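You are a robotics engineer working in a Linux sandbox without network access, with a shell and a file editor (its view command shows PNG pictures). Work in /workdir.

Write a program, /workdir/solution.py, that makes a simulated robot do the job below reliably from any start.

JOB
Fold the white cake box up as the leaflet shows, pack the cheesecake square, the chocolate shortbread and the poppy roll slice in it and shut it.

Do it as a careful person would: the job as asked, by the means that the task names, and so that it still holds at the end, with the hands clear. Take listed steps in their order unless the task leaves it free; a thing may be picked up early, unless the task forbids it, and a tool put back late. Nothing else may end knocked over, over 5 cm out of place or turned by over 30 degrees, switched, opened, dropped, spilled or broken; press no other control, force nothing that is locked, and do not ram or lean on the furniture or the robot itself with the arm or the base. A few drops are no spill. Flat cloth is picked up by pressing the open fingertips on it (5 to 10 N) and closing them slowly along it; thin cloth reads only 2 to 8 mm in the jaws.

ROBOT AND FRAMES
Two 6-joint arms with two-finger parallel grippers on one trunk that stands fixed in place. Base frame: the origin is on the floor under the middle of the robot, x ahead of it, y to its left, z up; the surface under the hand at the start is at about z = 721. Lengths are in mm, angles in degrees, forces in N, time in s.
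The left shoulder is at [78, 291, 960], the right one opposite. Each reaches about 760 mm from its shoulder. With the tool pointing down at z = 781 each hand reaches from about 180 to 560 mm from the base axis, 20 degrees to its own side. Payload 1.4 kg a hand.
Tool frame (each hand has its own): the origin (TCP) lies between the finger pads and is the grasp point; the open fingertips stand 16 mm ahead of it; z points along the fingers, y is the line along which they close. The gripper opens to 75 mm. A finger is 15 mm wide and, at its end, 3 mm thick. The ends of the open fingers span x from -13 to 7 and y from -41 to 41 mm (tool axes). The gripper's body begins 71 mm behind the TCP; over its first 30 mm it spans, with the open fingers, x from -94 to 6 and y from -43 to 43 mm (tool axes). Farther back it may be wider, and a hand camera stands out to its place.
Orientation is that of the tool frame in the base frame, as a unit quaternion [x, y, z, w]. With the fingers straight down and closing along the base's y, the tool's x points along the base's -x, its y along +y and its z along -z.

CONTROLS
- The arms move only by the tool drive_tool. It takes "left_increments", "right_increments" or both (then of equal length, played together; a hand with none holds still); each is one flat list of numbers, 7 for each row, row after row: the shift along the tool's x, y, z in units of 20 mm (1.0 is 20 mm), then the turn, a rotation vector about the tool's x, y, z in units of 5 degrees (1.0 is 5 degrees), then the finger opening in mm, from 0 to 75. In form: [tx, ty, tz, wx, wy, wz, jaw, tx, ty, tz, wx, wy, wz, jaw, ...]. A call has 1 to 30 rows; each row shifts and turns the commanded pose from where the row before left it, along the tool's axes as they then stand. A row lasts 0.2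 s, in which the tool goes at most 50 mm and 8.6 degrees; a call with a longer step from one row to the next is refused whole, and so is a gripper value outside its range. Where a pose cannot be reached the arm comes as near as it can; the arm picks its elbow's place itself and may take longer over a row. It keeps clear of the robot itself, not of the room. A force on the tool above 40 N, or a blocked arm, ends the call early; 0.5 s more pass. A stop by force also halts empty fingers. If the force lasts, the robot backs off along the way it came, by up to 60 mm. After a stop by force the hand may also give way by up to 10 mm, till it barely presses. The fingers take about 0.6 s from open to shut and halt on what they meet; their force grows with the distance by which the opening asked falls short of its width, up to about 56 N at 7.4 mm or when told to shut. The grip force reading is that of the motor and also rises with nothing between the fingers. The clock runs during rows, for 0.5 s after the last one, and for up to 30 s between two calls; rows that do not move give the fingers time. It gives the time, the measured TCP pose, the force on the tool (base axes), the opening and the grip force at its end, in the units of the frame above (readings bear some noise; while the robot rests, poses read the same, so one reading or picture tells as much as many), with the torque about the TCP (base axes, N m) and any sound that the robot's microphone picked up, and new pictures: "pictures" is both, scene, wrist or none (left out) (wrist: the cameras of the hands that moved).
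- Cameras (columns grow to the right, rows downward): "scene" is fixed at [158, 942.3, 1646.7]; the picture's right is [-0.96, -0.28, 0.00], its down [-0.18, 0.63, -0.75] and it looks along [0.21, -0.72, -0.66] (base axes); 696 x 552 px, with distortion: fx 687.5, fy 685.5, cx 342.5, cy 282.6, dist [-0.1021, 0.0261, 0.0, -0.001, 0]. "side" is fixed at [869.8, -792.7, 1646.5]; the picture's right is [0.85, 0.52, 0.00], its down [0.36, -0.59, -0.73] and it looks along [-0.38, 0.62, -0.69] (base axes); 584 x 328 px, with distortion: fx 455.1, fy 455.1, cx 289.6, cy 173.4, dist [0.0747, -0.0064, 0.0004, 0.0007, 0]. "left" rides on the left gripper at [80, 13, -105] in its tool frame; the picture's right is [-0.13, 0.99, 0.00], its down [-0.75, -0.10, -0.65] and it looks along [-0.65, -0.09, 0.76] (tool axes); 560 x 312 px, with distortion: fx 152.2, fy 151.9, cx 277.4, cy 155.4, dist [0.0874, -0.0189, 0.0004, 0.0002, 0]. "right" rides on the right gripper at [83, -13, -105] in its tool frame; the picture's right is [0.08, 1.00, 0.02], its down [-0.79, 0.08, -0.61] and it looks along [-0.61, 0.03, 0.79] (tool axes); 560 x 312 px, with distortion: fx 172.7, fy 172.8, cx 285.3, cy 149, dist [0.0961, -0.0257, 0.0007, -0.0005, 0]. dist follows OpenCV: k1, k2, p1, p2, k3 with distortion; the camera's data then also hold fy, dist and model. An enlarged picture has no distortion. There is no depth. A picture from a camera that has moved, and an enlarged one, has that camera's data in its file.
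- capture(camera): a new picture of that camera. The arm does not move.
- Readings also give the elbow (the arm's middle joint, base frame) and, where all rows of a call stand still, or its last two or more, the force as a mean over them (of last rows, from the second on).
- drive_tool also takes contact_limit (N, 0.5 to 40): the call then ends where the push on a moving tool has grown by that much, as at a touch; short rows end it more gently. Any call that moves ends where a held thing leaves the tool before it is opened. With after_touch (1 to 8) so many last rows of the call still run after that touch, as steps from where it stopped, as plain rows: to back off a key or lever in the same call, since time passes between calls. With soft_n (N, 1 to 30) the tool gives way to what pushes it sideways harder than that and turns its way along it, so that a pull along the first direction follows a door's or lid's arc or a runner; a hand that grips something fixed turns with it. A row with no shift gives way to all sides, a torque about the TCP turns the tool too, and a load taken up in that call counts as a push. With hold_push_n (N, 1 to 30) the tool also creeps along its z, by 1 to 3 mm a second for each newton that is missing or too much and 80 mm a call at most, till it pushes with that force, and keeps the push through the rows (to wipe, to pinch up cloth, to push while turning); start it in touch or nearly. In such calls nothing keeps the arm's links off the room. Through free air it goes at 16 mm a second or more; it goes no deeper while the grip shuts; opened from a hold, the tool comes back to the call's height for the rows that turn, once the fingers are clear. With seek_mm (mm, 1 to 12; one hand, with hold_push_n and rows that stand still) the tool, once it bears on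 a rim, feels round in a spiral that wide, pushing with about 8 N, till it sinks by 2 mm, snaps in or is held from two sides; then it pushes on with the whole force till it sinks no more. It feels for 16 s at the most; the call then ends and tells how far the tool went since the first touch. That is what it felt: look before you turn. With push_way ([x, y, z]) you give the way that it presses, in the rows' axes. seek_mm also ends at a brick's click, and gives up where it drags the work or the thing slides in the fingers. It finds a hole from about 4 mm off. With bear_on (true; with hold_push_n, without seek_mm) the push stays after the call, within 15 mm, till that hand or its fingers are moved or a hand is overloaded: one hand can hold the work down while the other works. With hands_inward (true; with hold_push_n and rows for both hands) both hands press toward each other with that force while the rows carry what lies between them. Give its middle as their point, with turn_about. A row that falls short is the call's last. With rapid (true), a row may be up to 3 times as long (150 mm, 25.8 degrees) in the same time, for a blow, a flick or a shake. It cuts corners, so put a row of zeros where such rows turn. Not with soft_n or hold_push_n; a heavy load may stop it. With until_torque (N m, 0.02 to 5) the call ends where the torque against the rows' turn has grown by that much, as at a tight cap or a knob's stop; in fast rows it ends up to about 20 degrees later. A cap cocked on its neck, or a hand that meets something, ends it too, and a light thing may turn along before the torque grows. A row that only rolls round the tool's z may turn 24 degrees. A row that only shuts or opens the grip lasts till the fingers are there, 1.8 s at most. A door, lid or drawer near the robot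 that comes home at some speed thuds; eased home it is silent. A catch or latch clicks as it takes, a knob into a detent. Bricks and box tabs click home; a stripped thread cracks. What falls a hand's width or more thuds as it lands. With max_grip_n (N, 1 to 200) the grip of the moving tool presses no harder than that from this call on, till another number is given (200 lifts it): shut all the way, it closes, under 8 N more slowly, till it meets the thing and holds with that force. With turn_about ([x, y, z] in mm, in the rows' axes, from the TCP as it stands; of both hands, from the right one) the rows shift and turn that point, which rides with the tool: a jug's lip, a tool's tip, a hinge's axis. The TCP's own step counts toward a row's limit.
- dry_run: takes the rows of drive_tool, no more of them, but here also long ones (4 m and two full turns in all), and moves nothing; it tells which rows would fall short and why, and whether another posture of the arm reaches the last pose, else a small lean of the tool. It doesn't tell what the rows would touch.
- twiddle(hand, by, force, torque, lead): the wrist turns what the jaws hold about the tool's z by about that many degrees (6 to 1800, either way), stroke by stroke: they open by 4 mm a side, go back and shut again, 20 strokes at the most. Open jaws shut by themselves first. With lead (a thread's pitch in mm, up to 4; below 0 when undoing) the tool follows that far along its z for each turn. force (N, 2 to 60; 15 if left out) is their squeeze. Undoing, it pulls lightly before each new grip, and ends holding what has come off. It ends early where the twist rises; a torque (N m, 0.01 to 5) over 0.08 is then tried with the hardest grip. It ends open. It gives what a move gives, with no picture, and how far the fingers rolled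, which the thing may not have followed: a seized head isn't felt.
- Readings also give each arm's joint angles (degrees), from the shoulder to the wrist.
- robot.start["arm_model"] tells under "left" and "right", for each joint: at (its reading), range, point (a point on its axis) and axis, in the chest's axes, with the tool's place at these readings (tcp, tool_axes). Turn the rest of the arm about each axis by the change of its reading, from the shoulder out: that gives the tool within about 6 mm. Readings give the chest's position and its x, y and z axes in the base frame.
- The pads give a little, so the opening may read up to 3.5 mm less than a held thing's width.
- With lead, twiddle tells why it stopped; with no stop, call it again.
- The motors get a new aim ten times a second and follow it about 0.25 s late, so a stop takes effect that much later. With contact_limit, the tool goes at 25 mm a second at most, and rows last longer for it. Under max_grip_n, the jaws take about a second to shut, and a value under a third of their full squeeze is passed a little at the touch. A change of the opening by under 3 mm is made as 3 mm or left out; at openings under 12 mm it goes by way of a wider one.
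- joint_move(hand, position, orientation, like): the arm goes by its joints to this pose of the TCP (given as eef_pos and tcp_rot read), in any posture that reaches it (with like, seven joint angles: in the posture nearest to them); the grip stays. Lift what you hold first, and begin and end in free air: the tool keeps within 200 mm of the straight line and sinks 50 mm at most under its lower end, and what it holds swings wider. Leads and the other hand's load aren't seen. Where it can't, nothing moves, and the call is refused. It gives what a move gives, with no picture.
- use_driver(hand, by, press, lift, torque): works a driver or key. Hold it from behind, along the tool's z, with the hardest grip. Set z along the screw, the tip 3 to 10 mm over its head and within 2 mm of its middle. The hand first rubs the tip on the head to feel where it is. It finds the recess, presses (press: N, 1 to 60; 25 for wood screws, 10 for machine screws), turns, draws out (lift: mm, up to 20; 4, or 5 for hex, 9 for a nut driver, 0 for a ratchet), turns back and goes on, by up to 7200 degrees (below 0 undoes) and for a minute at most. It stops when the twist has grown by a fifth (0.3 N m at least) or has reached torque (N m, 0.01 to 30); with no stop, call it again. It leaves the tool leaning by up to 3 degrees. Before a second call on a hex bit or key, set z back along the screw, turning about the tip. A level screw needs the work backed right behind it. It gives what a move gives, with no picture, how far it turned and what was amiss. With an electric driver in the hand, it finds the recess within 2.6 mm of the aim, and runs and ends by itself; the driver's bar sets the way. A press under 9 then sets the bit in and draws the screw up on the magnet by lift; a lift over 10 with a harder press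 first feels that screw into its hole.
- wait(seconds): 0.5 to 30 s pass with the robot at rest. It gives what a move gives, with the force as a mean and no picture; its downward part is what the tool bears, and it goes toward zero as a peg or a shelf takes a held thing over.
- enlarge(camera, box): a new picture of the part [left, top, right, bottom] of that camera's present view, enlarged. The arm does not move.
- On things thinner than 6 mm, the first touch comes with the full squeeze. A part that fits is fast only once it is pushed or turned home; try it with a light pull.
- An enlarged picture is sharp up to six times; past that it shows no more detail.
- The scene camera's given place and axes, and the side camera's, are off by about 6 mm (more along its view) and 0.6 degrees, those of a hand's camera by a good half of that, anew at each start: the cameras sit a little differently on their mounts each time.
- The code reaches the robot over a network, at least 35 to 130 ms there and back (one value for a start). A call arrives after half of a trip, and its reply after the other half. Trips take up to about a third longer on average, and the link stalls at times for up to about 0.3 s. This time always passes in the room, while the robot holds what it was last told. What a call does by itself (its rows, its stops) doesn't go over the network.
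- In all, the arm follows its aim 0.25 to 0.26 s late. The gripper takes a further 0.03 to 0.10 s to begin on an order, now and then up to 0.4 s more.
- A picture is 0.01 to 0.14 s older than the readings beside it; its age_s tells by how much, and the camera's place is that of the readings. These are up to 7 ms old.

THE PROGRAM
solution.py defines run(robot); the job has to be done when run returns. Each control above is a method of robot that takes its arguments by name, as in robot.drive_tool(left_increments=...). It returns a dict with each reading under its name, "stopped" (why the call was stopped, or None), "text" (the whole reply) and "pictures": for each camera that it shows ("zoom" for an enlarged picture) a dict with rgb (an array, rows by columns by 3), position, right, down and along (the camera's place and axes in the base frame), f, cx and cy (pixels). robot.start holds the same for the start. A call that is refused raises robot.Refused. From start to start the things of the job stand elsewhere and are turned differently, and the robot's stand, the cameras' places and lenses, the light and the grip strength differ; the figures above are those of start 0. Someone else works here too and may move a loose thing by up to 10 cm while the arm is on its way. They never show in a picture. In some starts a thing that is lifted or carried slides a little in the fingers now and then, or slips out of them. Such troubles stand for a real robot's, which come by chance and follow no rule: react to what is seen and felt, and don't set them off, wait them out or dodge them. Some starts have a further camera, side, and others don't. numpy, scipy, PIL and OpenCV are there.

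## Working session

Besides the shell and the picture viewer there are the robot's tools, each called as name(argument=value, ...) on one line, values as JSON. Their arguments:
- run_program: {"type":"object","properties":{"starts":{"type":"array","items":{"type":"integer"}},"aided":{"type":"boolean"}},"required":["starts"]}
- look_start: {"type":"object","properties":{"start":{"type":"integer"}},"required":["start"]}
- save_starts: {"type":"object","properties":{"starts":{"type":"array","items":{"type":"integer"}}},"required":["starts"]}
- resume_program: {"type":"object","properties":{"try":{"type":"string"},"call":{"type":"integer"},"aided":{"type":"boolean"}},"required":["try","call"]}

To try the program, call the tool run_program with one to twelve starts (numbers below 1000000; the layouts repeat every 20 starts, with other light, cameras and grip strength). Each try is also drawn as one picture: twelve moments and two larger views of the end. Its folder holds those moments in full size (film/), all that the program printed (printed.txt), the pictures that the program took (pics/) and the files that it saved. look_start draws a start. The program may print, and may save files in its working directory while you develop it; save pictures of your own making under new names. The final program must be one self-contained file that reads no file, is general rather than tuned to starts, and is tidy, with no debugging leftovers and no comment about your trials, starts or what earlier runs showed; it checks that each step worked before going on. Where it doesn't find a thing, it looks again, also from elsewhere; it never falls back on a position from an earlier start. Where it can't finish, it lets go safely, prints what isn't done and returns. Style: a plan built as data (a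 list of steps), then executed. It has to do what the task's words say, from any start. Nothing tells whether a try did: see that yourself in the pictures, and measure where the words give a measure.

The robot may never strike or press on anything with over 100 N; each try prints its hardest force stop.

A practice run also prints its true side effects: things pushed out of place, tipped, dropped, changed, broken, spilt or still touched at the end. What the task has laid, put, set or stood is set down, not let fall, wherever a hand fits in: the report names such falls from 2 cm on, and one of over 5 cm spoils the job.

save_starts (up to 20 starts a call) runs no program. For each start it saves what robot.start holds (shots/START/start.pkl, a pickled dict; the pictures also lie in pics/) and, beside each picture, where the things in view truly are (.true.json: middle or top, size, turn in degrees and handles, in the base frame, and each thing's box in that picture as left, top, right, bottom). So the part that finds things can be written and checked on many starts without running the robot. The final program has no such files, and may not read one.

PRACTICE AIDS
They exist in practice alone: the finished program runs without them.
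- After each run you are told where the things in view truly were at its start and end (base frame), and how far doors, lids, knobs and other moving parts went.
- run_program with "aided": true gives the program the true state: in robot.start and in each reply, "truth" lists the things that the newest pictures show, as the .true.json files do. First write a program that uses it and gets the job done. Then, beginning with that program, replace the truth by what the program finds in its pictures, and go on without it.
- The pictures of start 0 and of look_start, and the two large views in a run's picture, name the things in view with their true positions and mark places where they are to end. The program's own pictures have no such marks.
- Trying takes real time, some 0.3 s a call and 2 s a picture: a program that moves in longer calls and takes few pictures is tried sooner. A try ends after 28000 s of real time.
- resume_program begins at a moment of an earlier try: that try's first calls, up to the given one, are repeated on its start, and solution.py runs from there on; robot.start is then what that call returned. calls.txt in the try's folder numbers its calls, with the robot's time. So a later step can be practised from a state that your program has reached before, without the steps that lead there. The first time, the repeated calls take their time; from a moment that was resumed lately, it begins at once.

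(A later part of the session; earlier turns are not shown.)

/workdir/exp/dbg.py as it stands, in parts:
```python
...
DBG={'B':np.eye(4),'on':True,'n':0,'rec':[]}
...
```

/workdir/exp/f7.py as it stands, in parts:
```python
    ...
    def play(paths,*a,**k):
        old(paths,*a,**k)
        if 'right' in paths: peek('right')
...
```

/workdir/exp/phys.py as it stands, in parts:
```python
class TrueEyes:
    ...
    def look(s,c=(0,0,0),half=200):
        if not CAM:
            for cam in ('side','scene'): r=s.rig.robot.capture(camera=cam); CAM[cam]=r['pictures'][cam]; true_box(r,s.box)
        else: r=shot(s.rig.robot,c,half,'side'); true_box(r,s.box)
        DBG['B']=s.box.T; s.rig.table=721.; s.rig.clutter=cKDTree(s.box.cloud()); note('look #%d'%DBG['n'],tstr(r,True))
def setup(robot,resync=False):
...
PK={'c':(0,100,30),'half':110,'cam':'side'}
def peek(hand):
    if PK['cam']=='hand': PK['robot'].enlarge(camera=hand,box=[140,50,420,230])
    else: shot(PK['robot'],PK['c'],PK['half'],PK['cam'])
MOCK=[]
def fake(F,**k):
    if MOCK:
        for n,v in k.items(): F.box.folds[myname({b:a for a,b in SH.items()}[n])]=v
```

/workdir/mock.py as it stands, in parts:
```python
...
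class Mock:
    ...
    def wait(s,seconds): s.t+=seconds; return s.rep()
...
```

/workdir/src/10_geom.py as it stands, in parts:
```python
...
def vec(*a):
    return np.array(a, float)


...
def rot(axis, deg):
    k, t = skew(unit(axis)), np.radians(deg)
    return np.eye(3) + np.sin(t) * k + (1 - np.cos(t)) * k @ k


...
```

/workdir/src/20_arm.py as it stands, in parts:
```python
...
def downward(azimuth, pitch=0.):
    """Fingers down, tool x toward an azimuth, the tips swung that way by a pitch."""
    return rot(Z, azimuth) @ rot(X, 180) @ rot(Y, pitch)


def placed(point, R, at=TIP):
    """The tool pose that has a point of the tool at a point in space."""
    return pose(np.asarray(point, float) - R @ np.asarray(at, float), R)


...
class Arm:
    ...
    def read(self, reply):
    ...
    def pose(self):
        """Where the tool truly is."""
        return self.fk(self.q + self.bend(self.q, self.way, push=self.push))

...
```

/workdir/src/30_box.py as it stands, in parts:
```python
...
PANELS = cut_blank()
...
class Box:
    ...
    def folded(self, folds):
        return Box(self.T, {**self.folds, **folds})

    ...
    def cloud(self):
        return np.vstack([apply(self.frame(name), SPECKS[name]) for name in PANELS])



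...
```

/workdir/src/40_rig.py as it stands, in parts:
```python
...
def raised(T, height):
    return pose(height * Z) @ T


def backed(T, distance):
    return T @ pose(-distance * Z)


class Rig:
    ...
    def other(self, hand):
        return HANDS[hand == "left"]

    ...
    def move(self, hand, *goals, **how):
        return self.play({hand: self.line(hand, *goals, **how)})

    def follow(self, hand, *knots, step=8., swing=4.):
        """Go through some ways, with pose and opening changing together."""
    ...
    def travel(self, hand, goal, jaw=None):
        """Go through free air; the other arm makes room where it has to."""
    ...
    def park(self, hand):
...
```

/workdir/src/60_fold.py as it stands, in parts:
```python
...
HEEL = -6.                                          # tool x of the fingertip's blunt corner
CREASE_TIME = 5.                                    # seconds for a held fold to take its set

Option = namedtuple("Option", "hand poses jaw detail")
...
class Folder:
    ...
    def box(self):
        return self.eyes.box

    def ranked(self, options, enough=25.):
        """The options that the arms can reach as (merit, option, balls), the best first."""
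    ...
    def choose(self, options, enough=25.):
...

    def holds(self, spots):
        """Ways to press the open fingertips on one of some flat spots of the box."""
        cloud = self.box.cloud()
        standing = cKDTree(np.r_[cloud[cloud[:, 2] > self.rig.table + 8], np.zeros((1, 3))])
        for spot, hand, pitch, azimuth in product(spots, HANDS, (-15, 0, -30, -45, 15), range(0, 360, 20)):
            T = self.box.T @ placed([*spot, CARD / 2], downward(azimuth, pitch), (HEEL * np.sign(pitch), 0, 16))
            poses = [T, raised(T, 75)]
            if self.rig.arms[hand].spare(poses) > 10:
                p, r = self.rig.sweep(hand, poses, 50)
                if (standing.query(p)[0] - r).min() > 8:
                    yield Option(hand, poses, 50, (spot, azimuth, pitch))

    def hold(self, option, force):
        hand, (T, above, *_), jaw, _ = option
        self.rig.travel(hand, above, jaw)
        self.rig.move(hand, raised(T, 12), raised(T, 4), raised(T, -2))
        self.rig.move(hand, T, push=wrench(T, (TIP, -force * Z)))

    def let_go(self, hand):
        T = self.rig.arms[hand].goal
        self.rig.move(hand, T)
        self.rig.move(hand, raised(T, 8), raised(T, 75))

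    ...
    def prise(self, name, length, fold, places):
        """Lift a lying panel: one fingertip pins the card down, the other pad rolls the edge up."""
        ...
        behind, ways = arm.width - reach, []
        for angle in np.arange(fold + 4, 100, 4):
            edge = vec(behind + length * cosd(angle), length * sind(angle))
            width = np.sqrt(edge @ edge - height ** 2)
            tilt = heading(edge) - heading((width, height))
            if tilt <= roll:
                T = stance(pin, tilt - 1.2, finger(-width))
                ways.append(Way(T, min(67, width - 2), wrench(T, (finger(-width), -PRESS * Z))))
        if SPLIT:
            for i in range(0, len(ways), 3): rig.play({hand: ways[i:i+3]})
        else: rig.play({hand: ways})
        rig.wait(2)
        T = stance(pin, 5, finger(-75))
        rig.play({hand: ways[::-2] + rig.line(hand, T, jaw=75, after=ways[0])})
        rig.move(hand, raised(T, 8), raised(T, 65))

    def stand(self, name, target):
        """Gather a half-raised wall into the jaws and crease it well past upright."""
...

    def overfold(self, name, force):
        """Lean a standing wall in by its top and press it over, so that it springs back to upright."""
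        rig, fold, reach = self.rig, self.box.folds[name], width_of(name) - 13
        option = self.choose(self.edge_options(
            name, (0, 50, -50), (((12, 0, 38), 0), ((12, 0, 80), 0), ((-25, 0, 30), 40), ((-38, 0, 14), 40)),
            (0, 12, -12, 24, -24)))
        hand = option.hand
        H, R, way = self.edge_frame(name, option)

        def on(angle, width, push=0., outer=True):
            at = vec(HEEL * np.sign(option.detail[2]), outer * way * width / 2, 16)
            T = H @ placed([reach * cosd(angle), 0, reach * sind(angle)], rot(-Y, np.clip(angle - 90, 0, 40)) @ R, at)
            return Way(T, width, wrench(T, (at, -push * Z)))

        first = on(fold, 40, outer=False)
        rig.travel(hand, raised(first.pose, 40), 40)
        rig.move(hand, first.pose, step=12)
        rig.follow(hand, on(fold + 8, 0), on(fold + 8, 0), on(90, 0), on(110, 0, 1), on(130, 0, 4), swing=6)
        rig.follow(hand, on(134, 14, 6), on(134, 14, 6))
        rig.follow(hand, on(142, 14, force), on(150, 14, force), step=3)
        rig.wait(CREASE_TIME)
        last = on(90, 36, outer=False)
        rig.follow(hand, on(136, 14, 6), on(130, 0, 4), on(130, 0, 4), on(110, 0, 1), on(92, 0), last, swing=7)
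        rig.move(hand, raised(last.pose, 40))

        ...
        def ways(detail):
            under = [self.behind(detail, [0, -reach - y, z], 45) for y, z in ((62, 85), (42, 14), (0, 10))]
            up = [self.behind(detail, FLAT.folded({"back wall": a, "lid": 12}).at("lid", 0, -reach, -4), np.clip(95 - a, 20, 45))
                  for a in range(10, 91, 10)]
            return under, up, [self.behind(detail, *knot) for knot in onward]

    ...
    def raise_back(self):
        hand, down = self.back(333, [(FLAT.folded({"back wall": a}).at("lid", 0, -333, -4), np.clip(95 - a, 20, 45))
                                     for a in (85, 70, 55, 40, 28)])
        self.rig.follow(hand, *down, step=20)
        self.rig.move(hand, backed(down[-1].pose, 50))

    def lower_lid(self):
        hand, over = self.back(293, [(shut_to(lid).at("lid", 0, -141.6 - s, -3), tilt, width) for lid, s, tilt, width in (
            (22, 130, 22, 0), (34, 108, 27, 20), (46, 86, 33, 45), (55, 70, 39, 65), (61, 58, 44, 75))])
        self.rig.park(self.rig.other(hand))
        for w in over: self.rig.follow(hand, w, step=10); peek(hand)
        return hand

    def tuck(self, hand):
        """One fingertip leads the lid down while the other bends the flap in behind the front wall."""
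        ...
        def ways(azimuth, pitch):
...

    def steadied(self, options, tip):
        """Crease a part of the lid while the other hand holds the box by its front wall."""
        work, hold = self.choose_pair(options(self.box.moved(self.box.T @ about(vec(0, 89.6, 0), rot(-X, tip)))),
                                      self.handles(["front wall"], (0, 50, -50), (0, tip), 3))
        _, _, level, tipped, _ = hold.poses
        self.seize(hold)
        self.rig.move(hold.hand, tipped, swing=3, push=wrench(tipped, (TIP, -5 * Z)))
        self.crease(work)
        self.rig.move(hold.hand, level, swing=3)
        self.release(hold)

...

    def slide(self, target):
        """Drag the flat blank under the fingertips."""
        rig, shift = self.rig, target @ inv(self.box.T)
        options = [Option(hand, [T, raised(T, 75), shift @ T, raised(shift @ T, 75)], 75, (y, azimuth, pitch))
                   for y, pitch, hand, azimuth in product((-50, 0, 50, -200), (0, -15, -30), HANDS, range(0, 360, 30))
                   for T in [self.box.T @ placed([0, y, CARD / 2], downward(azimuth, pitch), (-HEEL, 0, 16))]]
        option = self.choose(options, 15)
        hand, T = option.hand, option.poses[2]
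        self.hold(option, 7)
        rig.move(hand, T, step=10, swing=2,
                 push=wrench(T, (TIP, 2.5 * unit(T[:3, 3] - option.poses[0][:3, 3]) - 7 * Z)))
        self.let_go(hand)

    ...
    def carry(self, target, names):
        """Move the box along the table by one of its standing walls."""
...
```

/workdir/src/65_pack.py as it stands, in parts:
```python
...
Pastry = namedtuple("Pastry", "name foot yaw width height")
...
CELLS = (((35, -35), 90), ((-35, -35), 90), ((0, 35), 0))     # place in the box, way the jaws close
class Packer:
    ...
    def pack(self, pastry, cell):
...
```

View /workdir/pics/m.png

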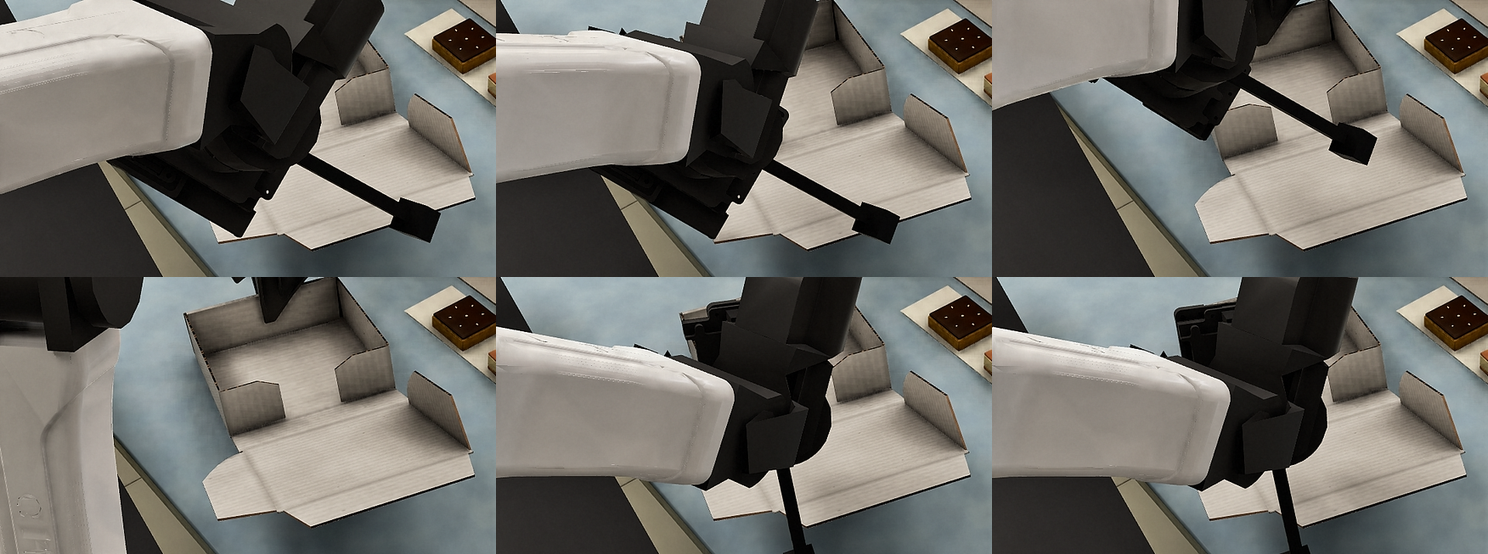

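```bash
cd /workdir
cp src/60_fold.py old/60_fold_inair.py
python3 - <<'EOF'
s=open('/workdir/src/60_fold.py').read()
a=s.index('    def steadied('); b=s.index('    def slide(')
s=s[:a]+s[b:]
s=s.replace("""        self.rig.move(hand, backed(down[-1].pose, 50))
""","""        self.rig.move(hand, backed(down[-1].pose, 50))

    def lay_lid(self):
        option = self.choose([o._replace(poses=[o.poses[0], raised(o.poses[0], 170)])
                              for o in self.holds([(0, -215)], self.box.folded({"back wall": 0}))])
        self.hold(option, 4)
        self.rig.wait(CREASE_TIME)
        self.let_go(option.hand)
""")
s=s.replace("def holds(self, spots):","def holds(self, spots, box=None):").replace("cloud = self.box.cloud()\n        standing","cloud = (box or self.box).cloud()\n        standing")
s=s.replace("def overfold(self, name, force):","def overfold(self, name, force, angle=150):").replace("on(142, 14, force), on(150, 14, force)","on(142, 14, force), on(angle, 14, force)")
s=s.replace("""        self.rig.park(self.rig.other(hand))
        for w in over: self.rig.follow(hand, w, step=10); peek(hand)
""","""        block = self.ranked([Option(self.rig.other(hand), [self.box.T @ placed(p, rot(-X, 52) @ downward(*detail))
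                                                           for p in ([0, 135, 70], [0, 110, 22], [0, 94, 22])], 0, detail)
                             for detail in product((180, 0), (0, -15, 15, -30, 30))])[0][1]
        self.rig.travel(block.hand, block.poses[0], 0)
        self.rig.move(block.hand, *block.poses[1:])
        for w in over: self.rig.follow(hand, w, step=10); peek(hand)
        self.rig.move(block.hand, backed(block.poses[1], 70))
""")
open('/workdir/src/60_fold.py','w').write(s)
s=open('exp/phys.py').read()
s=s.replace("        DBG['B']=s.box.T;","        DBG['B']=s.box.T;")
open('exp/phys.py','w').write(s)
EOF
cat > exp/f8.py <<'EOF'
def body(robot,rig,eyes,F):
    fake(F,sF=89,sN=89,feF=89,feN=89,fw=90,wt=90,iw=90,beF=90,beN=90,bw=27)
    if MOCK: F.box.T=pose([390,135,722],rot(Z,-4))
    DBG['on']=False
    F.lay_lid(); fake(F,bw=0); rig.park('left'); eyes.look((0,-200,30),150)
    for name,c in (('far wing',(100,-240,0)),('near wing',(-100,-240,0)),('flap',(0,-330,0))):
        ax=PANELS[name].axis[1]
        for k,guess in enumerate((7,19,27,30)):
            if F.box.folds[name]>24: break
            F.prise(name,45,F.box.folds[name],(-16*ax,)); F.box.folds[name]=guess; eyes.look(c,60)
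        F.stand(name,122); F.box.folds[name]=68; eyes.look(c,60)
        if ax: F.overfold(name,2,163); F.box.folds[name]=93; eyes.look(c,60)
EOF
./mk f8 && python3 mock.py 2>&1 | tail -3; grep -v '  #\|look' log.txt | cut -c1-150 | uniq
```

```text
    rig.move(hand, T, push=wrench(T, (outer, inward - 2 * Z), (inner, -PRESS * Z)))
                                                                       ^^^^^
NameError: name 'PRESS' is not defined
choose 25.0 left ((0, -215), 140, -30)
choose 13.2 right (16.0, 1, 27)
```

```bash
cd /workdir && python3 - <<'EOF'
s=open('/workdir/src/60_fold.py').read()
s=s.replace("""        if SPLIT:
            for i in range(0, len(ways), 3): rig.play({hand: ways[i:i+3]})
        else: rig.play({hand: ways})
""","        rig.play({hand: ways})\n").replace("CREASE_TIME = 5. ","PRESS = 16.                                         # newtons that pin the card down\nCREASE_TIME = 5. ")
open('/workdir/src/60_fold.py','w').write(s)
EOF
./mk f8 && python3 mock.py 2>&1 | tail -3; grep -v '  #\|look' log.txt | cut -c1-150 | uniq
```

```text
calls 165 sim 276 cpu 2
choose 25.0 left ((0, -215), 140, -30)
choose 13.2 right (16.0, 1, 27)
choose 14.2 right (16.0, 1, 27)
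choose 17.7 right (50, -1, 9)
choose 25.0 right (50, -1, 0)
choose 25.0 right (-16.0, 1, 9)
choose 6.8 right (-16.0, 1, 9)
choose 21.0 right (-50, 1, 9)
choose 22.4 right (0, 1, -24)
choose 24.4 right (0.0, -1, 9)
choose 8.2 right (0.0, -1, 9)
choose 25.0 right (50, -1, 9)
```

resume_program(try="runs/039_start12", call=260, aided=true)

```text
start 12: the program crashed; ended at 734 s after 122 calls; force stops 0; side effects: none; picture: runs/042_start12/film.png
truly, at the start (base frame, mm): white cake box middle [369.0, 17.0, 722.0], turned 175.0 degrees; cheesecake square middle [599.0, 23.0, 734.0], turned -178.0 degrees; white cake box inside top [369.0, 16.0, 723.0], turned 175.0 degrees; chocolate shortbread middle [590.0, 114.0, 732.0], turned -84.0 degrees; poppy roll slice middle [575.0, -102.0, 732.0], turned -52.0 degrees; white cake box front wall middle [379.0, 132.0, 722.0], turned to -0.0 degrees (shut 90.0, open 0.0); white cake box wall top middle [381.0, 161.0, 722.0], turned to -0.0 degrees (shut 90.0, open 0.0); white cake box lid middle [350.0, -210.0, 722.0], turned to 0.0 degrees (shut 90.0, open 0.0); white cake box inner wall middle [384.0, 188.0, 722.0], turned to -0.0 degrees (shut 90.0, open 0.0); white cake box back wall middle [359.0, -98.0, 722.0], turned to -0.0 degrees (shut 90.0, open 0.0); white cake box right front ear middle [268.0, 142.0, 722.0], turned to -0.0 degrees (shut 90.0, open 0.0); white cake box left lid wing middle [452.0, -222.0, 722.0], turned to 0.0 degrees (shut 90.0, open 0.0); white cake box right lid wing middle [247.0, -205.0, 722.0], turned to 0.0 degrees (shut 90.0, open 0.0); white cake box left front ear middle [490.0, 124.0, 722.0], turned to -0.0 degrees (shut 90.0, open 0.0); white cake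 box left back ear middle [471.0, -107.0, 722.0], turned to 0.0 degrees (shut 90.0, open 0.0); white cake box right back ear middle [248.0, -88.0, 722.0], turned to 0.0 degrees (shut 90.0, open 0.0)
truly, at the end (base frame, mm): white cake box middle [399.0, 162.0, 722.0], turned -180.0 degrees; cheesecake square middle [599.0, 23.0, 734.0], turned -178.0 degrees; white cake box inside top [399.0, 160.0, 723.0], turned -180.0 degrees; chocolate shortbread middle [590.0, 114.0, 732.0], turned -84.0 degrees; poppy roll slice middle [575.0, -102.0, 732.0], turned -52.0 degrees; white cake box lid flap middle [401.0, -173.0, 727.0], turned to 13.5 degrees (shut 90.0, open 0.0); white cake box lid middle [400.0, -66.0, 722.0], turned to -0.0 degrees (shut 90.0, open 0.0); white cake box right lid wing middle [313.0, -70.0, 742.0], turned to 76.5 degrees (shut 90.0, open 0.0); white cake box left lid wing middle [490.0, -69.0, 741.0], turned to 70.1 degrees (shut 90.0, open 0.0); white cake box right front ear middle [343.0, 249.0, 747.0], turned to 89.6 degrees (shut 90.0, open 0.0); white cake box wall top middle [399.0, 249.0, 774.0], turned to 88.3 degrees (shut 90.0, open 0.0); white cake box back wall middle [400.0, 46.0, 722.0], turned to 0.0 degrees (shut 90.0, open 0.0); white cake box front wall middle [399.0, 251.0, 748.0], turned to 89.5 degrees (shut 90.0, open 0.0); white cake box inner wall middle [399.0, 246.0, 748.0], turned to 90.9 degrees (shut 90.0, open 0.0); white cake box left back ear middle [457.0, 75.0, 747.0], turned to 91.2 degrees (shut 90.0, open 0.0); white cake box right back ear middle [342.0, 75.0, 747.0], turned to 92.3 degrees (shut 90.0, open 0.0)
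truly, parts that move: white cake box front wall turns from 90 (shut) to 0 (open) degrees: -0 at the start, -0 to 90.3 on the way, 89.5 at the end; white cake box wall top turns from 90 (shut) to 0 (open) degrees: -0 at the start, -0 to 89 on the way, 88.3 at the end; white cake box lid turns from 90 (shut) to 0 (open) degrees: 0 at the start, -1.8 to 15.6 on the way, -0 at the end; white cake box inner wall turns from 90 (shut) to 0 (open) degrees: -0 at the start, -0 to 91.6 on the way, 90.9 at the end; white cake box back wall turns from 90 (shut) to 0 (open) degrees: -0 at the start, -1.9 to 83.6 on the way, 0 at the end; white cake box right front ear turns from 90 (shut) to 0 (open) degrees: -0 at the start, -0 to 89.8 on the way, 89.6 at the end; white cake box left lid wing turns from 90 (shut) to 0 (open) degrees: 0 at the start, 0 to 128 on the way, 70.1 at the end; white cake box right lid wing turns from 90 (shut) to 0 (open) degrees: 0 at the start, 0 to 129.5 on the way, 76.5 at the end
Traceback (most recent call last):
  File "solution.py", line 1161, in run
    try: body(*setup(robot,robot.start['time']>0))
         ~~~~^^^^^^^^^^^^^^^^^^^^^^^^^^^^^^^^^^^^^
  File "solution.py", line 1180, in body
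    F.prise(name,45,F.box.folds[name],(-16*ax,)); F.box.folds[name]=guess; eyes.look(c,60)
    ~~~~~~~^^^^^^^^^^^^^^^^^^^^^^^^^^^^^^^^^^^^^
  File "solution.py", line 711, in prise
    option = self.choose(self.edge_options(
  File "solution.py", line 643, in choose
    raise Failure("it is out of reach")
<run_path>.Failure: it is out of reach
```

```bash
cd /workdir && ./lg 60 200 | grep -v choose | sed -E 's/ (wt|iw|fw|feN|feF|sN|sF|beN|beF)=[-0-9]+//g'
```

```text
look #4 box[390,135,722]y-4t0 fl=1 lid=2 BW=28
look #12 box[390,135,722]y-4t0 fl=1 lid=0 bw=24 BW=24
look #24 box[389,138,723]y-8t1 fl=1 bw=19 BW=18
look #37 box[388,139,722]y-8t0 wF=13 fl=1 bw=18 BW=18
look #50 box[389,139,722]y-8t0 wF=34 fl=1 bw=16 BW=16
look #59 box[395,141,722]y-8t0 wF=68 fl=1 bw=12 BW=12
look #68 box[396,144,722]y-8t0 wF=71 fl=1 bw=8 BW=8
look #80 box[394,147,722]y-5t0 wN=16 fl=1 bw=7 wF=71 BW=8
look #92 box[394,150,722]y-2t0 wN=37 fl=1 bw=6 wF=71 BW=6
look #101 box[397,150,722]y-1t0 wN=67 fl=1 lid=-1 wF=70 bw=2 
look #110 box[400,151,722]y0t0 wN=77 lid=2 fl=1 bw=2 wF=70 
look #122 box[399,162,722]y0t0 fl=14 lid=0 wN=76 wF=70 bw=0 
```

```bash
cd /workdir && cat > exp/f8.py <<'EOF'
def body(robot,rig,eyes,F):
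    fake(F,sF=89,sN=89,feF=89,feN=89,fw=90,wt=90,iw=90,beF=90,beN=90,wF=70,wN=76,fl=14)
    if MOCK: F.box.T=pose([399,162,722],rot(Z,0))
    DBG['on']=False; eyes.look((0,-330,0),60)
    for name,c in (('far wing',(100,-240,0)),('near wing',(-100,-240,0))):
        DBG['on']=True; F.overfold(name,24,160); DBG['on']=False; F.box.folds[name]=93; eyes.look(c,60)
    T=pose([380,130,722],rot(Z,0)); F.carry(T,['front wall']); eyes.look((0,-150,100),200)
    if MOCK: F.box.T=T; eyes.look()
    F.prise('flap',45,14,(0,40,-40)); F.box.folds['flap']=30; eyes.look((0,-330,0),60)
    F.stand('flap',122); F.box.folds['flap']=68; eyes.look((0,-330,0),60)
    T=pose([335,140,722],rot(Z,-3)); F.carry(T,['front wall']); eyes.look((0,-150,100),200)
    if MOCK: F.box.T=T; eyes.look()
    P=Packer(F)
    for p,c in zip((Pastry('choc',vec(590,114,723),-84,56,19),Pastry('chee',vec(599,23,723),-178,51,23),Pastry('popp',vec(575,-102,722),None,52,19)),CELLS):
        P.pack(p,c); eyes.look()
    PK['c']=(0,-20,70); PK['half']=130
    h=F.lower_lid(); eyes.look(); PK['c']=(0,30,60)
    F.tuck(rig.other(h)); eyes.look()
    rig.move(h,backed(rig.arms[h].goal,60)); eyes.look(); rig.wait(10); eyes.look((0,0,40),120)
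EOF
sed -i "s/        self.rig.travel(block.hand, block.poses\[0\], 0)/        DBG['on']=True\n&/" src/60_fold.py
./mk f8 && python3 mock.py 2>&1 | tail -3
```

```text
calls 160 sim 256 cpu 1
```

```bash
cd /workdir && ls . src exp && wc -l src/* && tail -5 runs/042_start12/calls.txt | cut -c1-150
```

```text
.:
__pycache__
cal1.py
cal2.py
exp
fing.py
ident.py
ident2.py
last
lg
log.txt
mk
mock.py
mont.py
mos.py
off.py
old
pics
probe.pkl
rec.pkl
runs
shots
solution.py
src
start0
summ.py
t.py
topmap.py

exp:
dbg.py
e1.py
e10.py
e2.py
e3.py
e4.py
e5.py
e6.py
e7.py
e8.py
e9.py
f1.py
f2.py
f3.py
f4.py
f5.py
f6.py
f7.py
f8.py
grip.py
lib0.py
p1.py
phys.py
vis0.py

src:
10_geom.py
20_arm.py
30_box.py
40_rig.py
60_fold.py
65_pack.py
  108 src/10_geom.py
  184 src/20_arm.py
   95 src/30_box.py
  205 src/40_rig.py
  446 src/60_fold.py
   55 src/65_pack.py
 1093 total
378 727.0 s drive_tool
379 729.5 s wait
380 732.3 s drive_tool
381 733.6 s drive_tool
382 733.7 s enlarge
```

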